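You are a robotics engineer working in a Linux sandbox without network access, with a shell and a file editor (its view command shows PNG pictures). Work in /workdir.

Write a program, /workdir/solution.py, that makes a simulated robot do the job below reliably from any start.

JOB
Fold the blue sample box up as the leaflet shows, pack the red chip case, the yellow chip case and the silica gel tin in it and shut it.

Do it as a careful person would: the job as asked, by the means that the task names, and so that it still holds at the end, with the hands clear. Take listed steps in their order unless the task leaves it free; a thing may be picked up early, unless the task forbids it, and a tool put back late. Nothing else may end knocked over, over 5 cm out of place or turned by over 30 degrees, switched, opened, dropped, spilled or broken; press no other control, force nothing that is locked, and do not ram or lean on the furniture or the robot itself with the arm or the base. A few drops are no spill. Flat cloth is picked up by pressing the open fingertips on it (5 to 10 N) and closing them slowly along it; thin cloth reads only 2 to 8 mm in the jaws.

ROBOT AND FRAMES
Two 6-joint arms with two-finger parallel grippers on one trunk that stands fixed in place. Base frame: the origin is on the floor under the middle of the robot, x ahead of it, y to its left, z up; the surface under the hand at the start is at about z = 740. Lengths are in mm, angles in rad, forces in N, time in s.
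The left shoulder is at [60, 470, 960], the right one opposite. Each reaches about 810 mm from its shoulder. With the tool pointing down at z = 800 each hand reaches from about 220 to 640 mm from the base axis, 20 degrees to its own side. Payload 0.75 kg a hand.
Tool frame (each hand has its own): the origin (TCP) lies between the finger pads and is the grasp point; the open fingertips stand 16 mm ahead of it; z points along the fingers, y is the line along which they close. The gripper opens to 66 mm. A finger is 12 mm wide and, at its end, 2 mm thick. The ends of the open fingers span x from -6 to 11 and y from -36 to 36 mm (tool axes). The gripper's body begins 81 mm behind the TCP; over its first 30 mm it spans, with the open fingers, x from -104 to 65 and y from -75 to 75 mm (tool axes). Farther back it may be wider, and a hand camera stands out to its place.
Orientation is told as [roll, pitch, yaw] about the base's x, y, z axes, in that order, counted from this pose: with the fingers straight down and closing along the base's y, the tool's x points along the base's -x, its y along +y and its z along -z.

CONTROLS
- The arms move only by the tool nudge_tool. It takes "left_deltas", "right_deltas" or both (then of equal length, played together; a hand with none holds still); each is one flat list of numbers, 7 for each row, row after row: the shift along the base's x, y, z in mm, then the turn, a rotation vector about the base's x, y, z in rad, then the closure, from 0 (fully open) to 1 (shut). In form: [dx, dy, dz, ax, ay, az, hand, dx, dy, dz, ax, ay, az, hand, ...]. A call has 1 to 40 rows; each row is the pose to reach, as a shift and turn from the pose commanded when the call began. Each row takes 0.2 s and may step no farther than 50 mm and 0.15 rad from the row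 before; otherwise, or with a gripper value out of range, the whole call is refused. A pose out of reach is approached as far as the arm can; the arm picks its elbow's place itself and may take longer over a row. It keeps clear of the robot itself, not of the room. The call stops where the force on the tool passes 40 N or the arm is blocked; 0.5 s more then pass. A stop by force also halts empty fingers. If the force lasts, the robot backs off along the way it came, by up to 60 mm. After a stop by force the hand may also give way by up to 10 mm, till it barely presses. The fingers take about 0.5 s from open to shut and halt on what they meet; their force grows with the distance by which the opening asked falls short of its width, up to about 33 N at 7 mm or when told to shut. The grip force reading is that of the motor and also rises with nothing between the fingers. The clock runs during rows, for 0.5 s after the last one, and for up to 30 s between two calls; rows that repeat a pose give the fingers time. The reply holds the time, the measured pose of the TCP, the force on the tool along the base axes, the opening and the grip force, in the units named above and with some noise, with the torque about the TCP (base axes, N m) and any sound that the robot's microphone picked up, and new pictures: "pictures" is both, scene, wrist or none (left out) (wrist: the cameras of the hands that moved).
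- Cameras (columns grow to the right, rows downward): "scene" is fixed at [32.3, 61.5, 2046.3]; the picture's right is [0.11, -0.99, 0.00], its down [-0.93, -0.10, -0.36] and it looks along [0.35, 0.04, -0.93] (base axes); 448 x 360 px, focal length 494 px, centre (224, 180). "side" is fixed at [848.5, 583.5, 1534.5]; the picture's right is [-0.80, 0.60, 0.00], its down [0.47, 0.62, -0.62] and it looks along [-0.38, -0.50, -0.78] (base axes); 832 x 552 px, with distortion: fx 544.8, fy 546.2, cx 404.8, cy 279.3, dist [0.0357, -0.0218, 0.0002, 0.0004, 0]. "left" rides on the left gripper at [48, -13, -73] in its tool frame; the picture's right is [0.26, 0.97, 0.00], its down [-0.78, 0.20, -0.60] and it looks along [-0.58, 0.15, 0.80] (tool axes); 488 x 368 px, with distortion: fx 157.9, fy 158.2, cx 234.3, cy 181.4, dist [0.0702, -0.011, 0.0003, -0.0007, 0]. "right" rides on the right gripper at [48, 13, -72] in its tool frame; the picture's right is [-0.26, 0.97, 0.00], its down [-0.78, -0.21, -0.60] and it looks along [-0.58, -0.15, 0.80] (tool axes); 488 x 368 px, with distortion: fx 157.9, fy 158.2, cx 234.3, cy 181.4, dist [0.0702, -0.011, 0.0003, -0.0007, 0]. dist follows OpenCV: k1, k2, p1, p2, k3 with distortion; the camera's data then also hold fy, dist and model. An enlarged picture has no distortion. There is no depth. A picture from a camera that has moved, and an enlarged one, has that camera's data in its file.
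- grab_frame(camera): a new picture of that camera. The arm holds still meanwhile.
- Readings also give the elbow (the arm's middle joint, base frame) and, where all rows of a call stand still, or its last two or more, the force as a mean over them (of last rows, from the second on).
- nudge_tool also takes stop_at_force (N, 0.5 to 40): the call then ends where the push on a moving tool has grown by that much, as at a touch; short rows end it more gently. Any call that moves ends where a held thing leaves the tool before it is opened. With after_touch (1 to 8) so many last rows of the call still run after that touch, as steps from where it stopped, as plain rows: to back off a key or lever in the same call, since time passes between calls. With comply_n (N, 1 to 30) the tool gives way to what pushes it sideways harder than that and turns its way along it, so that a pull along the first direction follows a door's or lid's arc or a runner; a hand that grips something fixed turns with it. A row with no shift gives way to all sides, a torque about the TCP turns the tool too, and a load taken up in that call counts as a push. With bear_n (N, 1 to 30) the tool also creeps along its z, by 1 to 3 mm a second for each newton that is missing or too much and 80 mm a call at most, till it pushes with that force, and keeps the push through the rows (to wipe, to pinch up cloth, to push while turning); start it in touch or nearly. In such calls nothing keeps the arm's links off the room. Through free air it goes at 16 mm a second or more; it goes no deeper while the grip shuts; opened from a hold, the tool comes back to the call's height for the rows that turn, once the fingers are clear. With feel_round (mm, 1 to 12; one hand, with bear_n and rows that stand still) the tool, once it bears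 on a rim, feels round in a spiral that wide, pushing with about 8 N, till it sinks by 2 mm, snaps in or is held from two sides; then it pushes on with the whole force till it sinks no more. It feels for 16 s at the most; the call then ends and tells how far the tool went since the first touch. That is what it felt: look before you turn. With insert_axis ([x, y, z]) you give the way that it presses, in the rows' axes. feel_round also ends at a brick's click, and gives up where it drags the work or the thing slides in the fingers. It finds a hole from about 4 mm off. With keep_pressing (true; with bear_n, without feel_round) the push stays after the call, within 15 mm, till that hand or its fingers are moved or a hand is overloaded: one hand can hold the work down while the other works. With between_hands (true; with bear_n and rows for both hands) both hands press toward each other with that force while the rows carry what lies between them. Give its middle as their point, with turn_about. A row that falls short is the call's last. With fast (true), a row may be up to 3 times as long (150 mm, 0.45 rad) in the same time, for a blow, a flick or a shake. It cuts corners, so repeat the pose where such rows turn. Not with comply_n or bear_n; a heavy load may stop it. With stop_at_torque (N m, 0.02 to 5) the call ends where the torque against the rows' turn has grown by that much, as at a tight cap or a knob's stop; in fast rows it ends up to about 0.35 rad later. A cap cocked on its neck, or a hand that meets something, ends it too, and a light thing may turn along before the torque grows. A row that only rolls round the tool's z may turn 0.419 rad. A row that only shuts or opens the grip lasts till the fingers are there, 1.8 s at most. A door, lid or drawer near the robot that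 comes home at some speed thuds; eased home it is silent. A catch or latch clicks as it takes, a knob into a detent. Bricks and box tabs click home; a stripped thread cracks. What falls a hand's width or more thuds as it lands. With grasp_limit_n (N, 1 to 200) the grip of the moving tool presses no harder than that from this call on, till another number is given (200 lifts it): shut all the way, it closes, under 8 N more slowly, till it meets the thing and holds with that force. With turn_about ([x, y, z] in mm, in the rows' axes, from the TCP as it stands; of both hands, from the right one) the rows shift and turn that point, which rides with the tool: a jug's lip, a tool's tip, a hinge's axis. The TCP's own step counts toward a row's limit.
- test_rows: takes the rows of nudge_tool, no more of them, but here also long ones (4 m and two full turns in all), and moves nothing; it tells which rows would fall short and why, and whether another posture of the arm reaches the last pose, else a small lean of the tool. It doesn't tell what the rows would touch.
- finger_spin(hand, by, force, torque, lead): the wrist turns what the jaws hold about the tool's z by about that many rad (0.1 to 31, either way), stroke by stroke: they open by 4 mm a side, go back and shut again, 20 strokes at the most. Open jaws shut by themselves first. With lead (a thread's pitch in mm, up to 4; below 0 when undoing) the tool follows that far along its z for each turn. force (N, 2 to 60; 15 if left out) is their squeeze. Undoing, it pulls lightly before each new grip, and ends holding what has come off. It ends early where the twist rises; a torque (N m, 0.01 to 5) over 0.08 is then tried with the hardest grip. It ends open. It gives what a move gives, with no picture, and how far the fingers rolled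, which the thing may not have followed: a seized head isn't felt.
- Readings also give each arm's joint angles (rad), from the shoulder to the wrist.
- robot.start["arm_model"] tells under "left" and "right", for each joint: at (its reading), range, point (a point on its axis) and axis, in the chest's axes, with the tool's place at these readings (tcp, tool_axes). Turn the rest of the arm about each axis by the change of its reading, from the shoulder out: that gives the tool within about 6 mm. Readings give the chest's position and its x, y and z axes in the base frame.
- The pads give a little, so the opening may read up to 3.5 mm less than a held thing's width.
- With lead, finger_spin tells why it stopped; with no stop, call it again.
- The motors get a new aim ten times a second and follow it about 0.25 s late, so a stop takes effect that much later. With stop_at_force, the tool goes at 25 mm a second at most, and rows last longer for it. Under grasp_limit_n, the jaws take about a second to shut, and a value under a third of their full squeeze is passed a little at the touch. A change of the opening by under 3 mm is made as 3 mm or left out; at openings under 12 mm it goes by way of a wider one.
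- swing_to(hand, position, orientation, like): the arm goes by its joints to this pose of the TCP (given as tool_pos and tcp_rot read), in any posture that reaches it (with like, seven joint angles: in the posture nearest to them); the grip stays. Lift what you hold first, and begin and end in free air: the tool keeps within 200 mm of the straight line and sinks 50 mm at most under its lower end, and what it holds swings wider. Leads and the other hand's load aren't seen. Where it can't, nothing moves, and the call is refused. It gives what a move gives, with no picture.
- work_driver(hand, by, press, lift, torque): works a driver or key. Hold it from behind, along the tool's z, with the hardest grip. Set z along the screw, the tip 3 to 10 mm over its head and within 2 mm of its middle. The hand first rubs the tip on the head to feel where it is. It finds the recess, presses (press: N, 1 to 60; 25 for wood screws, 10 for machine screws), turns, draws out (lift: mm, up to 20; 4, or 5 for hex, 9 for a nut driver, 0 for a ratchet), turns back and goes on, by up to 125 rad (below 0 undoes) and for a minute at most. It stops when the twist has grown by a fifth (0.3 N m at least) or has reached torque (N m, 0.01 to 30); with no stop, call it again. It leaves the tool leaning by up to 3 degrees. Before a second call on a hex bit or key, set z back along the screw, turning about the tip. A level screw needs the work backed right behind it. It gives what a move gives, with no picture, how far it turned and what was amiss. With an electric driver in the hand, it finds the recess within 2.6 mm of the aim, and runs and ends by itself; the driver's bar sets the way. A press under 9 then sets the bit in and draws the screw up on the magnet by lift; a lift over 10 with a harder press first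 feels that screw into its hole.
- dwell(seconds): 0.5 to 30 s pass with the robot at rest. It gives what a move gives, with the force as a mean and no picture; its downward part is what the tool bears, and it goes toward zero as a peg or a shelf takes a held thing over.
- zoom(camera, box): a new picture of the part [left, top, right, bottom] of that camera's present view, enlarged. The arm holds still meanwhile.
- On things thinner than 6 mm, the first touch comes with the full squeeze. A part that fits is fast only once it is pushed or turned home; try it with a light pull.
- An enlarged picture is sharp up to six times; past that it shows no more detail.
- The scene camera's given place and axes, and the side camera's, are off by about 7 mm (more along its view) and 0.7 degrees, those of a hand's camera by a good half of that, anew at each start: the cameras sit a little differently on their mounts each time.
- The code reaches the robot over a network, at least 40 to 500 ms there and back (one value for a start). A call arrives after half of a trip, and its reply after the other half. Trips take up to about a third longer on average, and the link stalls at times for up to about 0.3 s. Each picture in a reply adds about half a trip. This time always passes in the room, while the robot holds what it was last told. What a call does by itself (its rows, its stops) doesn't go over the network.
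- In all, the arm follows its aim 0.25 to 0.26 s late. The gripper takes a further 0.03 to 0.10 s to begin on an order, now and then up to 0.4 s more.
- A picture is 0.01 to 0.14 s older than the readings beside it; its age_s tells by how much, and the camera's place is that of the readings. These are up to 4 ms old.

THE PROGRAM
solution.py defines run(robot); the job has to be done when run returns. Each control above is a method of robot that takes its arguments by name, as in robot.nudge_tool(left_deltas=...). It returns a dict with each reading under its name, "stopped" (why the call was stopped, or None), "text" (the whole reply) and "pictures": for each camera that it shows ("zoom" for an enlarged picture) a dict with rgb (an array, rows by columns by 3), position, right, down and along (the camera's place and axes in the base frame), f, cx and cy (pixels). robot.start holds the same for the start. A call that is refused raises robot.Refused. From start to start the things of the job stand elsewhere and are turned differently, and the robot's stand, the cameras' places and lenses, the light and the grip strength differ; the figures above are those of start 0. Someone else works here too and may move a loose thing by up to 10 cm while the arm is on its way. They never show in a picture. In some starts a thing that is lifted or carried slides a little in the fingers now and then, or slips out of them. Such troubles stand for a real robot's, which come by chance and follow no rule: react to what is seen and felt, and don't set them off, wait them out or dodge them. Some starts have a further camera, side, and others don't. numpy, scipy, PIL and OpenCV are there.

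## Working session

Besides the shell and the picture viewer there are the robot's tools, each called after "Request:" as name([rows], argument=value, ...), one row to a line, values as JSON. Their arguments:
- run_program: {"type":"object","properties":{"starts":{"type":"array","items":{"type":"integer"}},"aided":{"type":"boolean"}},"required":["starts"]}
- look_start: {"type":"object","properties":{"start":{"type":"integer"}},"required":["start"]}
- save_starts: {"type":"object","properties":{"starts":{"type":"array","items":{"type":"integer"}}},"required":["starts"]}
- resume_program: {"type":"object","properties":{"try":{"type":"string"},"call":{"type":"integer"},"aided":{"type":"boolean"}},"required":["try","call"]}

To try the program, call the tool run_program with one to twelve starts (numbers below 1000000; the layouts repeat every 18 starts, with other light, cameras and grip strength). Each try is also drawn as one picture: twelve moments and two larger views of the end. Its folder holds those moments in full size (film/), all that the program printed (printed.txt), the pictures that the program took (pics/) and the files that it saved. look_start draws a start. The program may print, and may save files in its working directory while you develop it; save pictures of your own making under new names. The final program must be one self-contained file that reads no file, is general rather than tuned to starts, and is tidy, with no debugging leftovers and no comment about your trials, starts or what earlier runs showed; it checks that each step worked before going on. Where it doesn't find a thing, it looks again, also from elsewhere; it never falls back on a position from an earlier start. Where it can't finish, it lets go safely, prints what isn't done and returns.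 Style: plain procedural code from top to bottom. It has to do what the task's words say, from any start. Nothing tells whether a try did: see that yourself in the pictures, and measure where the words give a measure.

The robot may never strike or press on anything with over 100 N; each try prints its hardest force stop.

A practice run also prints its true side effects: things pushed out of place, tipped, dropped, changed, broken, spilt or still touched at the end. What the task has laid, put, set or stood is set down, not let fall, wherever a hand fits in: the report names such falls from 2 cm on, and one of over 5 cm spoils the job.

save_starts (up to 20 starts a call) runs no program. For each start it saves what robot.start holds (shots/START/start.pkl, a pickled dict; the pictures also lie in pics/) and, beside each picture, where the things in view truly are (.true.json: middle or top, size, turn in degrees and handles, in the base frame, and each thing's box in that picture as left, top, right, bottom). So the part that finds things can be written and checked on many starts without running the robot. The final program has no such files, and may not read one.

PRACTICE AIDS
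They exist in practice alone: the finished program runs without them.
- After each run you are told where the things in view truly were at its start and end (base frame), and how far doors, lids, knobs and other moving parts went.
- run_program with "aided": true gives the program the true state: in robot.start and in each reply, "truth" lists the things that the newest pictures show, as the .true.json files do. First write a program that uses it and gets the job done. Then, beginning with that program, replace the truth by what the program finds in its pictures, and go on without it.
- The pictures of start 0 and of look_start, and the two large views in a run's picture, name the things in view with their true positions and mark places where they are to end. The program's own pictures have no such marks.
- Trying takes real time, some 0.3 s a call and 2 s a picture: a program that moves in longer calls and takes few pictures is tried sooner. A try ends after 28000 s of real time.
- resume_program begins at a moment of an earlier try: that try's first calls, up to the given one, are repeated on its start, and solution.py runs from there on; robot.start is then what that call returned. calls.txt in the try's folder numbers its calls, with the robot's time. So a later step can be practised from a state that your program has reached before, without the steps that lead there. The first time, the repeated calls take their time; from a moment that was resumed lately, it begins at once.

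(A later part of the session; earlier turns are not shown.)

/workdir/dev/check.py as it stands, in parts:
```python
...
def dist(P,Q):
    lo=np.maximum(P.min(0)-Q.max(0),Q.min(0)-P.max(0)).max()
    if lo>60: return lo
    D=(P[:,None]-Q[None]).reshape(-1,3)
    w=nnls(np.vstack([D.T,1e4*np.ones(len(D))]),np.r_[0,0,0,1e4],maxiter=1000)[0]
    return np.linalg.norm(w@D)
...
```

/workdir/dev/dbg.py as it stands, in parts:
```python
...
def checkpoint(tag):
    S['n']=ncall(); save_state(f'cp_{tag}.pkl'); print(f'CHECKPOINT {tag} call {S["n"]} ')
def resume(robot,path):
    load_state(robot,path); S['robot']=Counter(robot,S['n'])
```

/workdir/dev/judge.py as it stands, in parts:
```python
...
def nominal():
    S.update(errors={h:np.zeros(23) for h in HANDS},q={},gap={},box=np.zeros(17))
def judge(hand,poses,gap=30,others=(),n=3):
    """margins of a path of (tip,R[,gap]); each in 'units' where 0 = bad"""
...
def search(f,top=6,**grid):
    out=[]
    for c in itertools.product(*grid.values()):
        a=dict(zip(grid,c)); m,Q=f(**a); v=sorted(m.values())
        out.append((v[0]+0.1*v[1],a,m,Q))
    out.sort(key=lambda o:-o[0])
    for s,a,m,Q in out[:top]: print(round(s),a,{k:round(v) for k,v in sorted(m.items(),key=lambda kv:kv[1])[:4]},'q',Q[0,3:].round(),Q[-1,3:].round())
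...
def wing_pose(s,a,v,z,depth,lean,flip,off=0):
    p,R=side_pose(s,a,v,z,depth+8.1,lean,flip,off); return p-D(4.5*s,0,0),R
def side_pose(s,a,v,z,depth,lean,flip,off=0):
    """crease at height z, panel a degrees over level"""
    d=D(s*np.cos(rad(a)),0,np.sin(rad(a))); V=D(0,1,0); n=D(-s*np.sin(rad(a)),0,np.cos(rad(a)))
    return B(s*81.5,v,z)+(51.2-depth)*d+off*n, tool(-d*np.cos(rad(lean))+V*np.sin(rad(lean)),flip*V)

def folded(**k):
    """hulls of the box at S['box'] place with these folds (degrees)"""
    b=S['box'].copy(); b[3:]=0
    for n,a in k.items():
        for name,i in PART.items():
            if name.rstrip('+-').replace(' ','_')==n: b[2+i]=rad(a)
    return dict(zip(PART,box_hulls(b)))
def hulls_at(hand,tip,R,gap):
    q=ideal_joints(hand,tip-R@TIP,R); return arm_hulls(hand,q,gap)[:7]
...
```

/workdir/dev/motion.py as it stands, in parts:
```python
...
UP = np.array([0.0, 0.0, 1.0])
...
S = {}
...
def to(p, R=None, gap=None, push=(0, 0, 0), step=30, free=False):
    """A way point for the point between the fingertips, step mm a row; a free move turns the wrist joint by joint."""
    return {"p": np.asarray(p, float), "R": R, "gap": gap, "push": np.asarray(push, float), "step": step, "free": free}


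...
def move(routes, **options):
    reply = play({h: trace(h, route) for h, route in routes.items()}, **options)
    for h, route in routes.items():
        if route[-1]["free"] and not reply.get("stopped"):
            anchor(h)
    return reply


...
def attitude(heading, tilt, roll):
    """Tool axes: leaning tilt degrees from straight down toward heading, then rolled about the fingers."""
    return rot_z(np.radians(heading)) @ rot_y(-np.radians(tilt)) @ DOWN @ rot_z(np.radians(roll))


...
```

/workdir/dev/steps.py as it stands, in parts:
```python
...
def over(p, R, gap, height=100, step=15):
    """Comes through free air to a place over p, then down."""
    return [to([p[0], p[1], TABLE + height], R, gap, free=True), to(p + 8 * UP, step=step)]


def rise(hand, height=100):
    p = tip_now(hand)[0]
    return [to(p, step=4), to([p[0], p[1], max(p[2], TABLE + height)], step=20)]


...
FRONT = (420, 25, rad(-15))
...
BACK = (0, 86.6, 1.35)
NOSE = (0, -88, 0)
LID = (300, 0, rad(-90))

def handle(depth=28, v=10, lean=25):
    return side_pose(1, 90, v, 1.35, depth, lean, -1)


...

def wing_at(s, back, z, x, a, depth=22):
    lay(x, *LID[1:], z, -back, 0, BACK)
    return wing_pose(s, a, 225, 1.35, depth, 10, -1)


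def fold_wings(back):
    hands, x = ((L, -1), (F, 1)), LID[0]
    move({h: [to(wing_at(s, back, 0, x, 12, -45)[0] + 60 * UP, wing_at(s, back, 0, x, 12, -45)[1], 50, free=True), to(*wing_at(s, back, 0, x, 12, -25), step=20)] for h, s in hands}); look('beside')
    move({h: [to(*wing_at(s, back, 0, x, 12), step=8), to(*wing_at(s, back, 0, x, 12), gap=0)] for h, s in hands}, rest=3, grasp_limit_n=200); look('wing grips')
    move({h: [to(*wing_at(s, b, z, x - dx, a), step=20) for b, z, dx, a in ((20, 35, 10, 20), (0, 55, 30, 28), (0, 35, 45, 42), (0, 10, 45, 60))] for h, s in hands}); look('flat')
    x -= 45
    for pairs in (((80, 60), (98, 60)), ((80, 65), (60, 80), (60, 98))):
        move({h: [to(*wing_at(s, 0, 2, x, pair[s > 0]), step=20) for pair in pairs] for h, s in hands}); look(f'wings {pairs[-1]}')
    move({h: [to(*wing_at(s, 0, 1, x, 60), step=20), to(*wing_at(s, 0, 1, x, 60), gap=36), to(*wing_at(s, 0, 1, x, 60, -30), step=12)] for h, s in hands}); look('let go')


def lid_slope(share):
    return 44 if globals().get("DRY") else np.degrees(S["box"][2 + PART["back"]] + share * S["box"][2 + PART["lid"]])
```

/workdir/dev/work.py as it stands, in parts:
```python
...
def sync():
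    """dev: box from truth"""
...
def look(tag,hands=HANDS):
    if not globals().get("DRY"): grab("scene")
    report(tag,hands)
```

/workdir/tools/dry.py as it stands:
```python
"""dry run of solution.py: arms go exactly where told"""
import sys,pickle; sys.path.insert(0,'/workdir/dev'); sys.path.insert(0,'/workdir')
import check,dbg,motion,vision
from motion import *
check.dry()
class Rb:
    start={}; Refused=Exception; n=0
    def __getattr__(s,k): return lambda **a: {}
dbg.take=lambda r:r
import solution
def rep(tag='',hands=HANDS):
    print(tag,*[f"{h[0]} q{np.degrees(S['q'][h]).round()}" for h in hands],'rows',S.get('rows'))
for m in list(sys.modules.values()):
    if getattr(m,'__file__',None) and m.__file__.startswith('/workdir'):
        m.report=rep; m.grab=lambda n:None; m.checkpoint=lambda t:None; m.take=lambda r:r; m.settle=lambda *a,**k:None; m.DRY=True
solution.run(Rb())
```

Request:
resume_program(try="041_start0", call=146, aided=true)

```text
start 0: the program ran to its end; ended at 472 s after 43 calls; force stops 0; side effects: flat box left dust is still touched; picture: runs/044_start0/film.png
truly, at the start (base frame, mm): blue sample box middle [434.0, 20.0, 741.0], turned -3.0 degrees; red chip case middle [616.0, -199.0, 749.0], turned -67.0 degrees; blue sample box inside top [434.0, 22.0, 743.0], turned -3.0 degrees; yellow chip case middle [430.0, -234.0, 749.0], turned 151.0 degrees; silica gel tin middle [633.0, 447.0, 748.0], turned -105.0 degrees; blue sample box left front ear middle [322.0, -87.0, 741.0], turned to -0.0 degrees (shut 90.0, open 0.0); blue sample box left lid wing middle [347.0, 247.0, 741.0], turned to 0.0 degrees (shut 90.0, open 0.0); blue sample box wall top middle [428.0, -121.0, 741.0], turned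 to -0.0 degrees (shut 90.0, open 0.0); blue sample box inner wall middle [426.0, -149.0, 741.0], turned to -0.0 degrees (shut 90.0, open 0.0); blue sample box front wall middle [429.0, -92.0, 741.0], turned to -0.0 degrees (shut 90.0, open 0.0); blue sample box left back ear middle [332.0, 137.0, 741.0], turned to 0.0 degrees (shut 90.0, open 0.0); blue sample box lid middle [443.0, 239.0, 741.0], turned to 0.0 degrees (shut 90.0, open 0.0); blue sample box back wall middle [439.0, 132.0, 741.0], turned to -0.0 degrees (shut 90.0, open 0.0); blue sample box left side middle [327.0, 25.0, 741.0], turned to -0.0 degrees (shut 90.0, open 0.0); blue sample box lid flap middle [448.0, 342.0, 741.0], turned to 0.0 degrees (shut 90.0, open 0.0); blue sample box right lid wing middle [540.0, 238.0, 741.0], turned to 0.0 degrees (shut 90.0, open 0.0)
truly, at the end (base frame, mm): blue sample box middle [263.0, -5.0, 749.0], turned -91.0 degrees; red chip case middle [616.0, -199.0, 749.0], turned -67.0 degrees; blue sample box inside top [265.0, -5.0, 750.0], turned -91.0 degrees; yellow chip case middle [430.0, -234.0, 749.0], turned 151.0 degrees; silica gel tin middle [633.0, 447.0, 748.0], turned -105.0 degrees; blue sample box right lid wing middle [473.0, -99.0, 795.0], turned to 48.4 degrees (shut 90.0, open 0.0); blue sample box left lid wing middle [477.0, 81.0, 796.0], turned to 49.4 degrees (shut 90.0, open 0.0); blue sample box lid middle [476.0, -8.0, 780.0], turned to 1.2 degrees (shut 90.0, open 0.0); blue sample box lid flap middle [561.0, -10.0, 824.0], turned to 52.2 degrees (shut 90.0, open 0.0); blue sample box left back ear middle [352.0, 47.0, 767.0], turned to 84.9 degrees (shut 90.0, open 0.0); blue sample box right back ear middle [348.0, -59.0, 767.0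], turned to 89.3 degrees (shut 90.0, open 0.0); blue sample box back wall middle [374.0, -7.0, 749.0], turned to 21.0 degrees (shut 90.0, open 0.0); blue sample box left side middle [267.0, 77.0, 774.0], turned to 90.7 degrees (shut 90.0, open 0.0); blue sample box right side middle [264.0, -86.0, 774.0], turned to 89.9 degrees (shut 90.0, open 0.0); blue sample box wall top middle [184.0, -3.0, 807.0], turned to 78.9 degrees (shut 90.0, open 0.0); blue sample box inner wall middle [186.0, -3.0, 782.0], turned to 100.2 degrees (shut 90.0, open 0.0)
truly, parts that move: blue sample box left front ear turns from 90 (shut) to 0 (open) degrees: -0 at the start, -0 to -0 on the way, -0 at the end; blue sample box left lid wing turns from 90 (shut) to 0 (open) degrees: 0 at the start, 0 to 96.7 on the way, 49.4 at the end; blue sample box wall top turns from 90 (shut) to 0 (open) degrees: -0 at the start, -0 to 95.1 on the way, 78.9 at the end; blue sample box inner wall turns from 90 (shut) to 0 (open) degrees: -0 at the start, -0 to 100.2 on the way, 100.2 at the end; blue sample box front wall turns from 90 (shut) to 0 (open) degrees: -0 at the start, -0 to 89.6 on the way, 89.6 at the end; blue sample box left back ear turns from 90 (shut) to 0 (open) degrees: 0 at the start, 0 to 89.3 on the way, 84.9 at the end; blue sample box lid turns from 90 (shut) to 0 (open) degrees: 0 at the start, -0.4 to 17.8 on the way, 1.2 at the end; blue sample box back wall turns from 90 (shut) to 0 (open) degrees: -0 at the start, -0.1 to 82.5 on the way, 21 at the end
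l 163 
   ANCHOR right [-1. -0.  3.] [0. 0. 0.]
   ANCHOR left [ 2.  3. -0.] [ 0. -0. -0.]
grips t=424 | l [-10,317,-1] e[0,-1,-3] 0d F[0,0,-1] g1.9 | r [81,27,56] e[-1,-3,-2] 0d F[2,1,-3] g1.9 | [421,26,742]-15.0 bwall=26 fwall=90 iwall=100 lbear=87 lid=3 rbear=89 rside=90 wtop=79
flap t=429 | l [-12,298,17] e[-2,2,-1] 1d F[-1,1,0] g1.9 | r [82,19,47] e[0,-3,-2] 1d F[1,1,-2] g1.9 | [421,24,742]-14.0 bwall=17 fwall=90 iwall=100 lbear=86 lid=5 lflap=102 rbear=89 rside=90 wtop=79
let go t=434 | l [-9,338,57] e[1,-3,-4] 0d F[1,-2,-1] g35.9 | r [83,26,57] e[1,-4,-1] 0d F[1,2,-2] g1.9 | [423,25,742]-15.0 bwall=27 fwall=90 iwall=100 lbear=86 lside=91 lid=4 lflap=52 rbear=89 rside=90 wtop=79
CHECKPOINT flap call 171 
   ANCHOR left [ 2. -1. -2.] [-0.  0.  0.]
carried t=443 | r [82,10,22] e[0,0,-2] 0d F[-1,0,-2] g1.9 | [307,-4,742]-90.0 bwall=27 fwall=90 iwall=100 lbear=86 lside=91 lid=4 rbear=89 rside=90 wtop=79
free t=446 | r [82,10,100] e[1,0,-3] 0d F[-2,1,0] g35.6 | [307,-4,741]-90.0 bwall=27 fwall=90 iwall=100 lbear=86 lside=91 lid=4 rbear=89 rside=90 wtop=79
CHECKPOINT lid call 177 
beside t=454 | l [-143,220,18] e[0,-5,2] 0d F[0,-1,0] g48.9 | r [143,223,13] e[-1,-2,-3] 1d F[0,-1,0] g50.5 | [307,-4,741]-90.0 bwall=27 iwall=100 lbear=86 lside=91 lid=4 lflap=52 rbear=89 rside=90 wtop=79
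wing grips t=457 | l [-98,222,7] e[-1,-3,2] 0d F[0,-1,-1] g1.9 | r [99,221,3] e[1,-4,-3] 1d F[0,-1,0] g1.9 | [304,-7,745]-90.0 pitch-1 roll1 bwall=27 iwall=100 lbear=86 llwing=10 lside=91 lflap=52 rbear=89 rlwing=12 rside=90 wtop=79
flat t=462 | l [-89,223,19] e[-2,-2,0] 0d F[-1,-1,-2] g1.9 | r [89,224,17] e[1,-1,-3] 1d F[1,-1,0] g1.9 | [268,-2,780]-91.0 pitch21 roll-3 bwall=23 iwall=100 lbear=85 llwing=58 lside=91 lflap=52 rbear=89 rlwing=52 rside=90 wtop=79
wings (98, 60) t=465 | l [-71,223,28] e[3,-2,6] 1d F[2,1,0] g1.9 | r [88,223,16] e[1,-2,-3] 1d F[-1,0,-1] g1.9 | [267,-4,777]-90.0 pitch22 roll-1 bwall=23 iwall=100 lbear=85 llwing=97 lside=91 lflap=52 rbear=89 rlwing=57 rside=90 wtop=79
wings (60, 98) t=468 | l [-88,227,25] e[0,2,6] 1d F[0,1,0] g1.9 | r [77,227,22] e[3,2,0] 1d F[5,-3,1] g1.9 | [272,-1,778]-91.0 pitch22 roll-2 bwall=23 iwall=100 lbear=85 llwing=63 lside=91 lflap=52 rbear=89 rlwing=94 rside=90 wtop=79
let go t=472 | l [-113,223,67] e[1,-2,2] 1d F[0,1,-1] g35.9 | r [113,225,63] e[-1,0,-2] 0d F[-2,1,0] g36.2 | [263,-5,749]-91.0 pitch5 roll-0 bwall=21 iwall=100 lbear=85 llwing=49 lside=91 lflap=52 rbear=89 rlwing=48 rside=90 wtop=79
CHECKPOINT wings call 189
```

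```bash
cd /workdir; head -12 runs/044_start0/printed.txt | cut -c1-200
```

```text
   ANCHOR left [-2. -2.  2.] [-0. -0.  0.]
grip t=389 | l [-81,45,22] e[0,3,-3] 0d F[-1,2,0] g1.9 | [412,5,742]-16.0 fwall=90 iwall=85 lbear=76 lside=90 rbear=91 rside=90 wtop=95
nose up t=392 | l [-80,45,25] e[2,3,0] 0d F[0,1,-1] g1.9 | r [-13,-101,-66] e[-3,-3,-1] 0d F[-1,-1,-2] g0.0 | [424,30,781]-15.0 pitch21 roll-0 bwall=12 fwall=90 iwall=85 lbear=76 lside=90 lid=9 rbear=
under t=395 | l [-80,45,25] e[2,3,0] 0d F[0,0,-1] g1.9 | r [-10,-67,-23] e[0,-1,0] 1d F[1,1,0] g0.0 | [424,30,781]-15.0 pitch21 roll-0 bwall=12 fwall=90 iwall=85 lbear=76 lside=90 lid=9 rbear=90 rside
pitch 50 t=398 | l [-78,34,28] e[4,-8,3] 1d F[-4,-10,10] g1.9 | r [-3,-65,-20] e[7,1,-12] 2d F[3,3,-6] g0.0 | [433,50,814]-13.0 pitch37 roll-1 bwall=23 fwall=90 iwall=98 lbear=79 lside=88 lid=18 rbear
pitch 92 t=402 | l [-79,42,30] e[3,0,5] 1d F[-2,-5,1] g1.9 | r [-8,-65,-6] e[2,0,-3] 1d F[0,0,-2] g0.0 | [448,114,827]-13.0 pitch57 roll-0 bwall=82 fwall=90 iwall=100 lbear=89 lside=91 lid=4 rbear=89 
down t=412 | l [-81,44,94] e[1,2,-3] 0d F[2,-4,-1] g35.9 | [420,25,741]-15.0 bwall=26 fwall=90 iwall=100 lbear=87 lside=91 lid=3 rbear=89 rside=90 wtop=79
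CHECKPOINT back call 163 
   ANCHOR right [-1. -0.  3.] [0. 0. 0.]
   ANCHOR left [ 2.  3. -0.] [ 0. -0. -0.]
grips t=424 | l [-10,317,-1] e[0,-1,-3] 0d F[0,0,-1] g1.9 | r [81,27,56] e[-1,-3,-2] 0d F[2,1,-3] g1.9 | [421,26,742]-15.0 bwall=26 fwall=90 iwall=100 lbear=87 lid=3 rbear=89 rside=90 wtop=79
flap t=429 | l [-12,298,17] e[-2,2,-1] 1d F[-1,1,0] g1.9 | r [82,19,47] e[0,-3,-2] 1d F[1,1,-2] g1.9 | [421,24,742]-14.0 bwall=17 fwall=90 iwall=100 lbear=86 lid=5 lflap=102 rbear=89 rside=90 wtop=79
```

```bash
cd /workdir
cat > /tmp/s3.py <<'E'
import sys; sys.path.insert(0,'/workdir/dev')
from steps import *
nominal()
for X in (285,300,320):
  for b in (22,32):
    print(X,b)
    def f(lean,v):
        lay(X,0,LID[2],0,-b,0,BACK); P=[wing_pose(-1,18,v,1.35,d,lean,-1) for d in(-30,22)]
        for a in (30,45,60,75,100): P.append(wing_pose(-1,a,v,1.35,22,lean,-1))
        return judge(L,P,30)
    search(f,2,lean=(-20,-10,0,10),v=(215,235,250))
  def f(heading,roll,tilt):
    lay(X,0,LID[2]); R=A(heading,tilt,roll); H=hulls_at(F,B(43,230,10),A(180-heading,tilt,-roll),0)
    return judge(L,[(B(-u,230,z),R) for u,z in((135,110),(125,60),(77,37),(43,10))],0,[('R',H,0)])
  search(f,3,heading=(-30,-15,0,15,30,45),roll=(90,-90,0,180),tilt=(30,40,48))
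E
python /tmp/s3.py
```

```text
285 22
19 {'lean': 0, 'v': 235} {'table': 17, 'sing': 18, 'reach': 22, 'sh': 29} q [ 98.  63. -76.] [-25.  71.  59.]
17 {'lean': 0, 'v': 250} {'reach': 15, 'sing': 22, 'table': 23, 'sh': 24} q [ 97.  63. -72.] [-24.  73.  57.]
285 32
25 {'lean': -10, 'v': 235} {'sing': 23, 'reach': 26, 'sh': 37, 'table': 49} q [ 88.  64. -76.] [-24.  71.  62.]
23 {'lean': -10, 'v': 250} {'reach': 20, 'sing': 26, 'sh': 34, 'table': 57} q [ 87.  64. -73.] [-24.  74.  59.]
35 {'heading': 15, 'roll': 0, 'tilt': 40} {'sh': 32, 'sing': 32, 'table': 33, 'R': 37} q [ 49.  40. -83.] [ 52.  31. -81.]
34 {'heading': 15, 'roll': -90, 'tilt': 40} {'sh': 31, 'sing': 32, 'table': 36, 'reach': 58} q [49. 40.  6.] [53. 32.  9.]
33 {'heading': 30, 'roll': -90, 'tilt': 30} {'sing': 30, 'sh': 33, 'R': 37, 'reach': 52} q [24. 36. 44.] [21. 30. 54.]
300 22
17 {'lean': 0, 'v': 235} {'reach': 15, 'table': 17, 'sing': 21, 'sh': 23} q [ 97.  63. -73.] [-24.  73.  57.]
11 {'lean': 0, 'v': 215} {'table': 9, 'sing': 16, 'reach': 24, 'sh': 29} q [ 99.  63. -77.] [-25.  69.  60.]
300 32
23 {'lean': -10, 'v': 215} {'sing': 20, 'reach': 28, 'sh': 36, 'table': 39} q [ 89.  64. -78.] [-25.  70.  63.]
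23 {'lean': -10, 'v': 235} {'reach': 20, 'sing': 25, 'sh': 32, 'table': 49} q [ 87.  64. -74.] [-24.  73.  60.]
33 {'heading': 30, 'roll': 90, 'tilt': 30} {'sh': 30, 'R': 30, 'sing': 33, 'roll': 34} q [  24.   38. -135.] [  20.   32. -125.]
32 {'heading': 30, 'roll': -90, 'tilt': 30} {'sh': 29, 'sing': 34, 'R': 37, 'reach': 44} q [24. 38. 44.] [20. 33. 54.]
31 {'heading': 30, 'roll': 180, 'tilt': 30} {'roll': 28, 'sh': 30, 'sing': 32, 'table': 42} q [ 24.  38. 134.] [ 20.  32. 144.]
320 22
11 {'lean': 0, 'v': 215} {'table': 9, 'reach': 15, 'sing': 20, 'sh': 21} q [ 97.  63. -73.] [-24.  72.  57.]
8 {'lean': 0, 'v': 235} {'reach': 6, 'sh': 12, 'table': 17, 'sing': 25} q [ 95.  63. -69.] [-24.  77.  53.]
320 32
22 {'lean': -10, 'v': 215} {'reach': 20, 'sing': 24, 'sh': 29, 'table': 39} q [ 87.  64. -74.] [-24.  72.  60.]
14 {'lean': -10, 'v': 235} {'reach': 11, 'sh': 23, 'sing': 29, 'table': 49} q [ 85.  65. -70.] [-24.  76.  56.]
28 {'heading': 45, 'roll': -90, 'tilt': 30} {'sh': 26, 'R': 26, 'sing': 28, 'reach': 38} q [12. 35. 69.] [ 5. 31. 81.]
26 {'heading': 30, 'roll': 180, 'tilt': 30} {'sh': 24, 'roll': 28, 'reach': 34, 'sing': 37} q [ 24.  40. 134.] [ 20.  35. 144.]
26 {'heading': 30, 'roll': 90, 'tilt': 30} {'sh': 23, 'R': 30, 'reach': 34, 'roll': 34} q [  23.   40. -135.] [  19.   36. -125.]
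```

```bash
cd /workdir; cat > /tmp/s3.py <<'E'
import sys; sys.path.insert(0,'/workdir/dev')
from steps import *
nominal()
for CL in (FRONT,(400,-20,rad(-20)),(400,-40,rad(-10))):
  S['box'][:3]=CL; lay(*CL); print(CL)
  base=dict(side=90,front=90,top=90,inner=90,front_ear=90,back_ear=90,back=90,wing=88,flap=52)
  tray=folded(**base,lid=0)
  def f(lean,flip,v,depth):
    P=[side_pose(1,90,v,1.35,d,lean,flip) for d in(-20,depth)]
    m,Q=judge(F,P,2,[('tray',[tray[k] for k in('front','top','inner','side+')],2),('wall',[tray[k] for k in('top','inner')],0)])
    m['wall']*=3
    H=hulls_at(F,*P[1],2)
    for phi in range(40,90,3):
        b=folded(**base,lid=phi)
        if min(dist(h,b[k]) for h in H for k in('lid','flap','wing+'))<6: break
    m['phi']=phi-50
    return m,Q
  search(f,3,lean=(25,35,45,55),flip=(1,-1),v=(-20,-35,-50),depth=(18,26))
  def f(heading,roll):
    P=[(B(0,v,z),A(heading,t,roll),g) for v,z,t,g in ((320,75,78,0),(200,85,84,0),(100,90,84,0),(78,62,69,63),(67,49,37,56),(66,44,26,52))]
    return judge(L,P,0)
  search(f,2,heading=(-90,-80,-70),roll=(90,-90))
  def f(heading,roll,tilt):
    return judge(F,[(B(0,v,z),A(heading,tilt,roll),40) for v,z in((-140,80),(-70,65))],0)
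  search(f,2,heading=(90,),roll=(0,180),tilt=(40,55,70))
E
python /tmp/s3.py
```

```text
(420, 25, np.float64(-0.2617993877991494))
1 {'lean': 45, 'flip': 1, 'v': -50, 'depth': 26} {'wall': 0, 'phi': 14, 'table': 20, 'sing': 27} q [65. 30. 88.] [74. 28. 78.]
1 {'lean': 55, 'flip': -1, 'v': -50, 'depth': 18} {'wall': 0, 'phi': 14, 'table': 32, 'sing': 34} q [  91.   33. -118.] [  98.   33. -126.]
1 {'lean': 45, 'flip': 1, 'v': -50, 'depth': 18} {'wall': 0, 'phi': 11, 'sing': 27, 'table': 28} q [65. 30. 88.] [72. 28. 80.]
24 {'heading': -70, 'roll': -90} {'table': 21, 'sh': 37, 'sing': 37, 'roll': 62} q [ 79.  83. -56.] [31. 39. 20.]
23 {'heading': -80, 'roll': -90} {'table': 21, 'sh': 28, 'sing': 50, 'q5': 65} q [ 72.  90. -51.] [32. 45. 11.]
35 {'heading': 90, 'roll': 180, 'tilt': 55} {'sing': 32, 'table': 33, 'elbow': 48, 'roll': 55} q [115.  37.  33.] [117.  31.  38.]
30 {'heading': 90, 'roll': 0, 'tilt': 55} {'roll': 27, 'sing': 31, 'elbow': 49, 'table': 62} q [ 114.   36. -145.] [ 115.   30. -140.]
(400, -20, np.float64(-0.3490658503988659))
1 {'lean': 55, 'flip': -1, 'v': -50, 'depth': 18} {'wall': 0, 'phi': 14, 'roll': 29, 'table': 32} q [ 107.   32. -134.] [ 114.   34. -143.]
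1 {'lean': 45, 'flip': 1, 'v': -50, 'depth': 26} {'wall': 0, 'phi': 14, 'table': 20, 'sing': 22} q [81. 25. 73.] [94. 25. 58.]
1 {'lean': 45, 'flip': 1, 'v': -50, 'depth': 18} {'wall': 0, 'phi': 11, 'sing': 22, 'table': 28} q [81. 25. 73.] [92. 25. 61.]
24 {'heading': -70, 'roll': -90} {'table': 21, 'sh': 33, 'sing': 41, 'roll': 63} q [ 81.  82. -53.] [29. 42. 23.]
23 {'heading': -80, 'roll': -90} {'table': 21, 'sh': 23, 'sing': 54, 'reach': 63} q [ 73.  90. -48.] [30. 49. 13.]
36 {'heading': 90, 'roll': 180, 'tilt': 55} {'table': 33, 'elbow': 35, 'sing': 35, 'roll': 39} q [128.  39.  21.] [133.  33.  24.]
18 {'heading': 90, 'roll': 0, 'tilt': 55} {'roll': 15, 'sing': 34, 'elbow': 36, 'stand': 56} q [ 128.   38. -157.] [ 132.   32. -154.]
(400, -40, np.float64(-0.17453292519943295))
1 {'lean': 45, 'flip': 1, 'v': -50, 'depth': 26} {'wall': 0, 'phi': 14, 'table': 20, 'sing': 36} q [70. 36. 74.] [77. 34. 64.]
1 {'lean': 55, 'flip': -1, 'v': -50, 'depth': 18} {'wall': 0, 'phi': 14, 'table': 32, 'roll': 39} q [  89.   41. -126.] [  94.   41. -133.]
1 {'lean': 45, 'flip': 1, 'v': -50, 'depth': 18} {'wall': 0, 'phi': 11, 'table': 28, 'sing': 37} q [70. 36. 74.] [76. 34. 66.]
24 {'heading': -80, 'roll': -90} {'table': 21, 'sing': 39, 'sh': 39, 'roll': 59} q [ 82.  81. -61.] [28. 42. 26.]
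24 {'heading': -90, 'roll': -90} {'table': 21, 'sh': 32, 'sing': 52, 'reach': 60} q [ 74.  86. -57.] [29. 48. 16.]
37 {'heading': 90, 'roll': 180, 'tilt': 55} {'table': 33, 'elbow': 42, 'sing': 45, 'roll': 64} q [101.  45.  32.] [108.  40.  34.]
31 {'heading': 90, 'roll': 0, 'tilt': 40} {'sing': 26, 'elbow': 48, 'roll': 57, 'sh': 83} q [  74.   32. -115.] [  73.   27. -107.]
```

```bash
cd /workdir; cat > /tmp/s3.py <<'E'
import sys; sys.path.insert(0,'/workdir/dev')
from steps import *
nominal()
CL=(400,-20,rad(-15))
S['box'][:3]=CL; lay(*CL)
base=dict(side=90,front=90,top=90,inner=90,front_ear=90,back_ear=90,back=90,wing=88,flap=52)
tray=folded(**base,lid=0)
for lean,v,depth in ((25,-50,22),(35,-40,22),(45,-30,20),(45,-20,26),(55,-15,18),(65,-5,16)):
  for flip in (1,-1):
    P=[side_pose(1,90,v,1.35,d,lean,flip) for d in(-20,depth)]
    m,Q=judge(F,P,2,[('tray',[tray[k] for k in('front','top','inner','side+')],2),('wall',[tray[k] for k in('top','inner')],0)])
    H=hulls_at(F,*P[1],2)
    for phi in range(20,90,2):
        b=folded(**base,lid=phi); d=min((dist(h,b[k]),n,k) for h,n in zip(H,NAMES) for k in('lid','flap','wing+'))
        if d[0]<4: break
    print(lean,v,depth,flip,phi,d[1:],{k:round(v) for k,v in sorted(m.items(),key=lambda kv:kv[1])[:4]})
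E
python /tmp/s3.py
```

```text
25 -50 22 1 38 ('cam', 'wing+') {'wall': 0, 'sing': 38, 'roll': 46, 'sh': 54}
25 -50 22 -1 20 ('d405', 'wing+') {'wall': 2, 'sing': 39, 'tray': 45, 'sh': 53}
35 -40 22 1 40 ('cam', 'wing+') {'wall': 0, 'sing': 27, 'table': 50, 'tray': 52}
35 -40 22 -1 26 ('d405', 'flap') {'wall': 2, 'sing': 28, 'tray': 35, 'sh': 54}
45 -30 20 1 56 ('f2', 'wing+') {'wall': 0, 'table': 26, 'sing': 27, 'tray': 43}
45 -30 20 -1 32 ('d405', 'flap') {'wall': 0, 'tray': 26, 'sing': 27, 'table': 47}
45 -20 26 1 42 ('cam', 'wing+') {'wall': 0, 'table': 20, 'sing': 27, 'tray': 32}
45 -20 26 -1 30 ('d405', 'flap') {'wall': 0, 'tray': 15, 'sing': 26, 'table': 41}
55 -15 18 1 56 ('f2', 'wing+') {'wall': 0, 'table': 2, 'tray': 28, 'sing': 35}
55 -15 18 -1 34 ('d405', 'flap') {'wall': 0, 'tray': 11, 'table': 32, 'sing': 34}
65 -5 16 1 58 ('f2', 'wing+') {'table': -20, 'wall': 0, 'tray': 16, 'sh': 38}
65 -5 16 -1 38 ('d405', 'flap') {'tray': 0, 'wall': 0, 'table': 16, 'roll': 27}
```

```bash
cd /workdir
python - <<'E'
s=open('dev/steps.py').read()
a=s.index('def wing_at'); b=s.index('def lid_slope')
s=s[:a]+'''def fold_wings(back):
    hands, here = ((L, -1), (F, 1)), S["box"][:3].copy()
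    lay(*here, 0, -back, 0, BACK)
    at = lambda s, a, depth=22: wing_pose(s, a, 230, 1.35, depth, 22 - back, -1)
    move({h: [to(at(s, 18, -45)[0] + 60 * UP, at(s, 18)[1], 50, free=True), to(*at(s, 18, -25), step=20)] for h, s in hands}); look('beside')
    move({h: [to(*at(s, 18), step=8), to(*at(s, 18), gap=0)] for h, s in hands}, rest=3, grasp_limit_n=200); look('wing grips')
    for pairs in (((30, 30), (45, 45), (60, 60), (80, 60), (103, 60)), ((80, 65), (60, 80), (60, 103))):
        move({h: [to(*at(s, pair[s > 0]), step=20) for pair in pairs] for h, s in hands}); look(f'wings {pairs[-1]}')
    move({h: [to(*at(s, 58), step=20), to(*at(s, 58), gap=36), to(*at(s, 58, -30), step=12)] for h, s in hands}); look('let go')


def press_wings(back):
    here = S["box"][:3].copy()
    lay(*here)
    hands = ((L, -1, A(15, 40, -90)), (F, 1, A(165, 40, 90)))
    def at(s, a, slope, force=0, r=31, **k):
        lay(*here, 0, -slope, 0, BACK)
        c, n = np.cos(rad(a)), np.sin(rad(a))
        return to(B(s * (77 + r * c + 3 * n), 230, 1.35 + r * n - 3 * c), push=force * D(-s * n, 0, c), **k)
    move({h: [at(s, 15, back, r=75, R=R, gap=0, free=True), at(s, 15, back, r=45, step=12)] for h, s, R in hands}); look('beside')
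    move({h: [at(s, a, b, f, step=8) for a, b, f in ((30, back, 0), (50, back, 0), (70, back, 2), (85, 0.7 * back, 4), (100, 0.2 * back, 6), (115, 0, 7), (135, 0, 7), (150, 0, 7), (168, 0, 8))] for h, s, R in hands}, rest=2); look('pressed')
    move({h: [at(s, a, b, f, step=10) for a, b, f in ((145, 0, 5), (125, 0, 3), (112, 0.5 * back, 2), (100, back, 1), (75, back, 0))] + [at(s, 65, back, r=90, step=20)] for h, s, R in hands}); look('free', [])
    lay(*here)


CLOSE = (400, -20, rad(-15))


def carry(goal):
    here = S["box"][:3].copy()
    lay(*here)
    move({L: [to([300, 300, 1030], attitude(-40, 30, -60), free=True)], F: [to(*handle(-55), 40, free=True)]})
    move({F: [to(*handle(), step=10), to(*handle(), gap=0)]}, rest=3, grasp_limit_n=200)
    route = []
    for t in (0, 0.25, 0.5, 0.75, 1):
        lay(*(here * (1 - t) + np.array(goal) * t), 4); route.append(to(*handle(), step=15))
    lay(*goal)
    move({F: route + [to(*handle(), step=4), to(*handle(), gap=36), to(*handle(-50), step=15)]}); look('carried', [F])
    S["box"][:3] = goal


def straddle(phi, force=0, stop=0, d=42, **k):
    """One fingertip on the lid, shut phi degrees, the other behind the back wall."""
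    c, n = np.cos(rad(phi)), np.sin(rad(phi))
    upper, lower = np.array([86.6 - d * n + 1.5 * c, 52.3 + d * c + 1.5 * n]), np.array([89.0, 32])
    span = upper - lower
    tilt = np.degrees(np.arctan2(span[1], -span[0]))
    return to(B(0, *(upper + lower) / 2), A(-82, tilt, -90), np.linalg.norm(span), push=force * D(0, -c, -n) - stop * D(0, 1, 0), **k)


def shut():
    V = D(0, 1, 0)
    flat = A(-82, 84, -90)
    move({F: over(B(0, -83, 55), A(90, 42, 180), 56, 130) + [to(B(0, -83, 54), push=-20 * UP, step=4)], L: [to(B(0, 380, 150), flat, 0, free=True), to(B(0, 350, 84))]}); look('ready')
    move({L: [to(B(0, 200, 84), step=15), to(B(0, 140, 88), push=-3 * V, step=10)]}); look('half')
    move({L: [to(B(0, 88, 94), push=-5 * V, step=8)]}); look('back up')
    move({L: [to(B(0, 82, 78), A(-82, 76, -90), 34, push=-5 * V, step=6), straddle(30, 5, step=6)]}); look('30')
    move({L: [straddle(40, 5, step=4), straddle(50, 5, step=4)]}); look('50')
    move({L: [straddle(62, 5, step=4)]}); look('62')
    checkpoint('62')
    R = A(90, 28, 180)
    move({F: [to(B(0, -83, 55), step=4), to(B(0, -100, 62), step=8), to(B(0, -130, 60), R, step=12)], L: [straddle(62, 5), straddle(68, 5, step=2)]}); look('68')
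    move({F: [to(B(0, -105, 60), step=8), to(B(0, -74, 61), push=7 * V, step=5)], L: [straddle(68, 5), straddle(68, 5, 6, step=1)]}); look('flap in')
    move({L: [straddle(74, 14, 6, step=2), straddle(82, 18, 6, step=2)]}); look('82')
    move({F: [to(B(0, -100, 65), step=6), to(B(0, -95, 110), step=15), to(B(0, -55, 100), step=15)], L: [straddle(82, 12, 0)]}); look('out')
    move({F: [to(B(0, -55, 55), step=6), to(B(0, -55, 53), push=-15 * UP)], L: [straddle(82, 0), to(B(0, 110, 110), step=12)]}); look('pressed')
    move({F: rise(F, 150)}); look('done')


'''+s[b:]
s=s.replace("LID = (300, 0, rad(-90))","LID = (295, 0, rad(-90))")
s=s.replace('return 44 if','return 28 if')
open('dev/steps.py','w').write(s)
E
cat > solution.py <<'E'
import sys,pickle,time; sys.path.insert(0,'/workdir/dev')
from steps import *
def run(robot):
    resume(robot,'/workdir/runs/044_start0/cp_lid.pkl')
    sync()
    fold_wings(lid_slope(0.6)); sync(); checkpoint('wings')
    press_wings(lid_slope(0.6)); sync(); checkpoint('pressed')
    carry(CLOSE); sync(); checkpoint('close')
    shut()
E
python tools/dry.py | grep -v rows
```

```text
(no output)
```

```bash
cd /workdir; ls; ls dev tools; wc -l dev/*.py; cat solution.py
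```

```text
dev
pics
runs
shots
solution.py
start0
tools
view
dev:
__pycache__
base.py
check.py
dbg.py
judge.py
model.py
motion.py
setup_.py
steps.py
vision.py
work.py

tools:
calfit.py
dry.py
geom.py
kinfit.py
kinfit2.py
last.sh
mosaic.py
servo.py
servo2.py
stand.py
starts.py
stiff.py
tile.py
   59 dev/base.py
   50 dev/check.py
   46 dev/dbg.py
   56 dev/judge.py
   15 dev/model.py
  329 dev/motion.py
   32 dev/setup_.py
  264 dev/steps.py
  315 dev/vision.py
   60 dev/work.py
 1226 total
import sys,pickle,time; sys.path.insert(0,'/workdir/dev')
from steps import *
def run(robot):
    resume(robot,'/workdir/runs/044_start0/cp_lid.pkl')
    sync()
    fold_wings(lid_slope(0.6)); sync(); checkpoint('wings')
    press_wings(lid_slope(0.6)); sync(); checkpoint('pressed')
    carry(CLOSE); sync(); checkpoint('close')
    shut()
```

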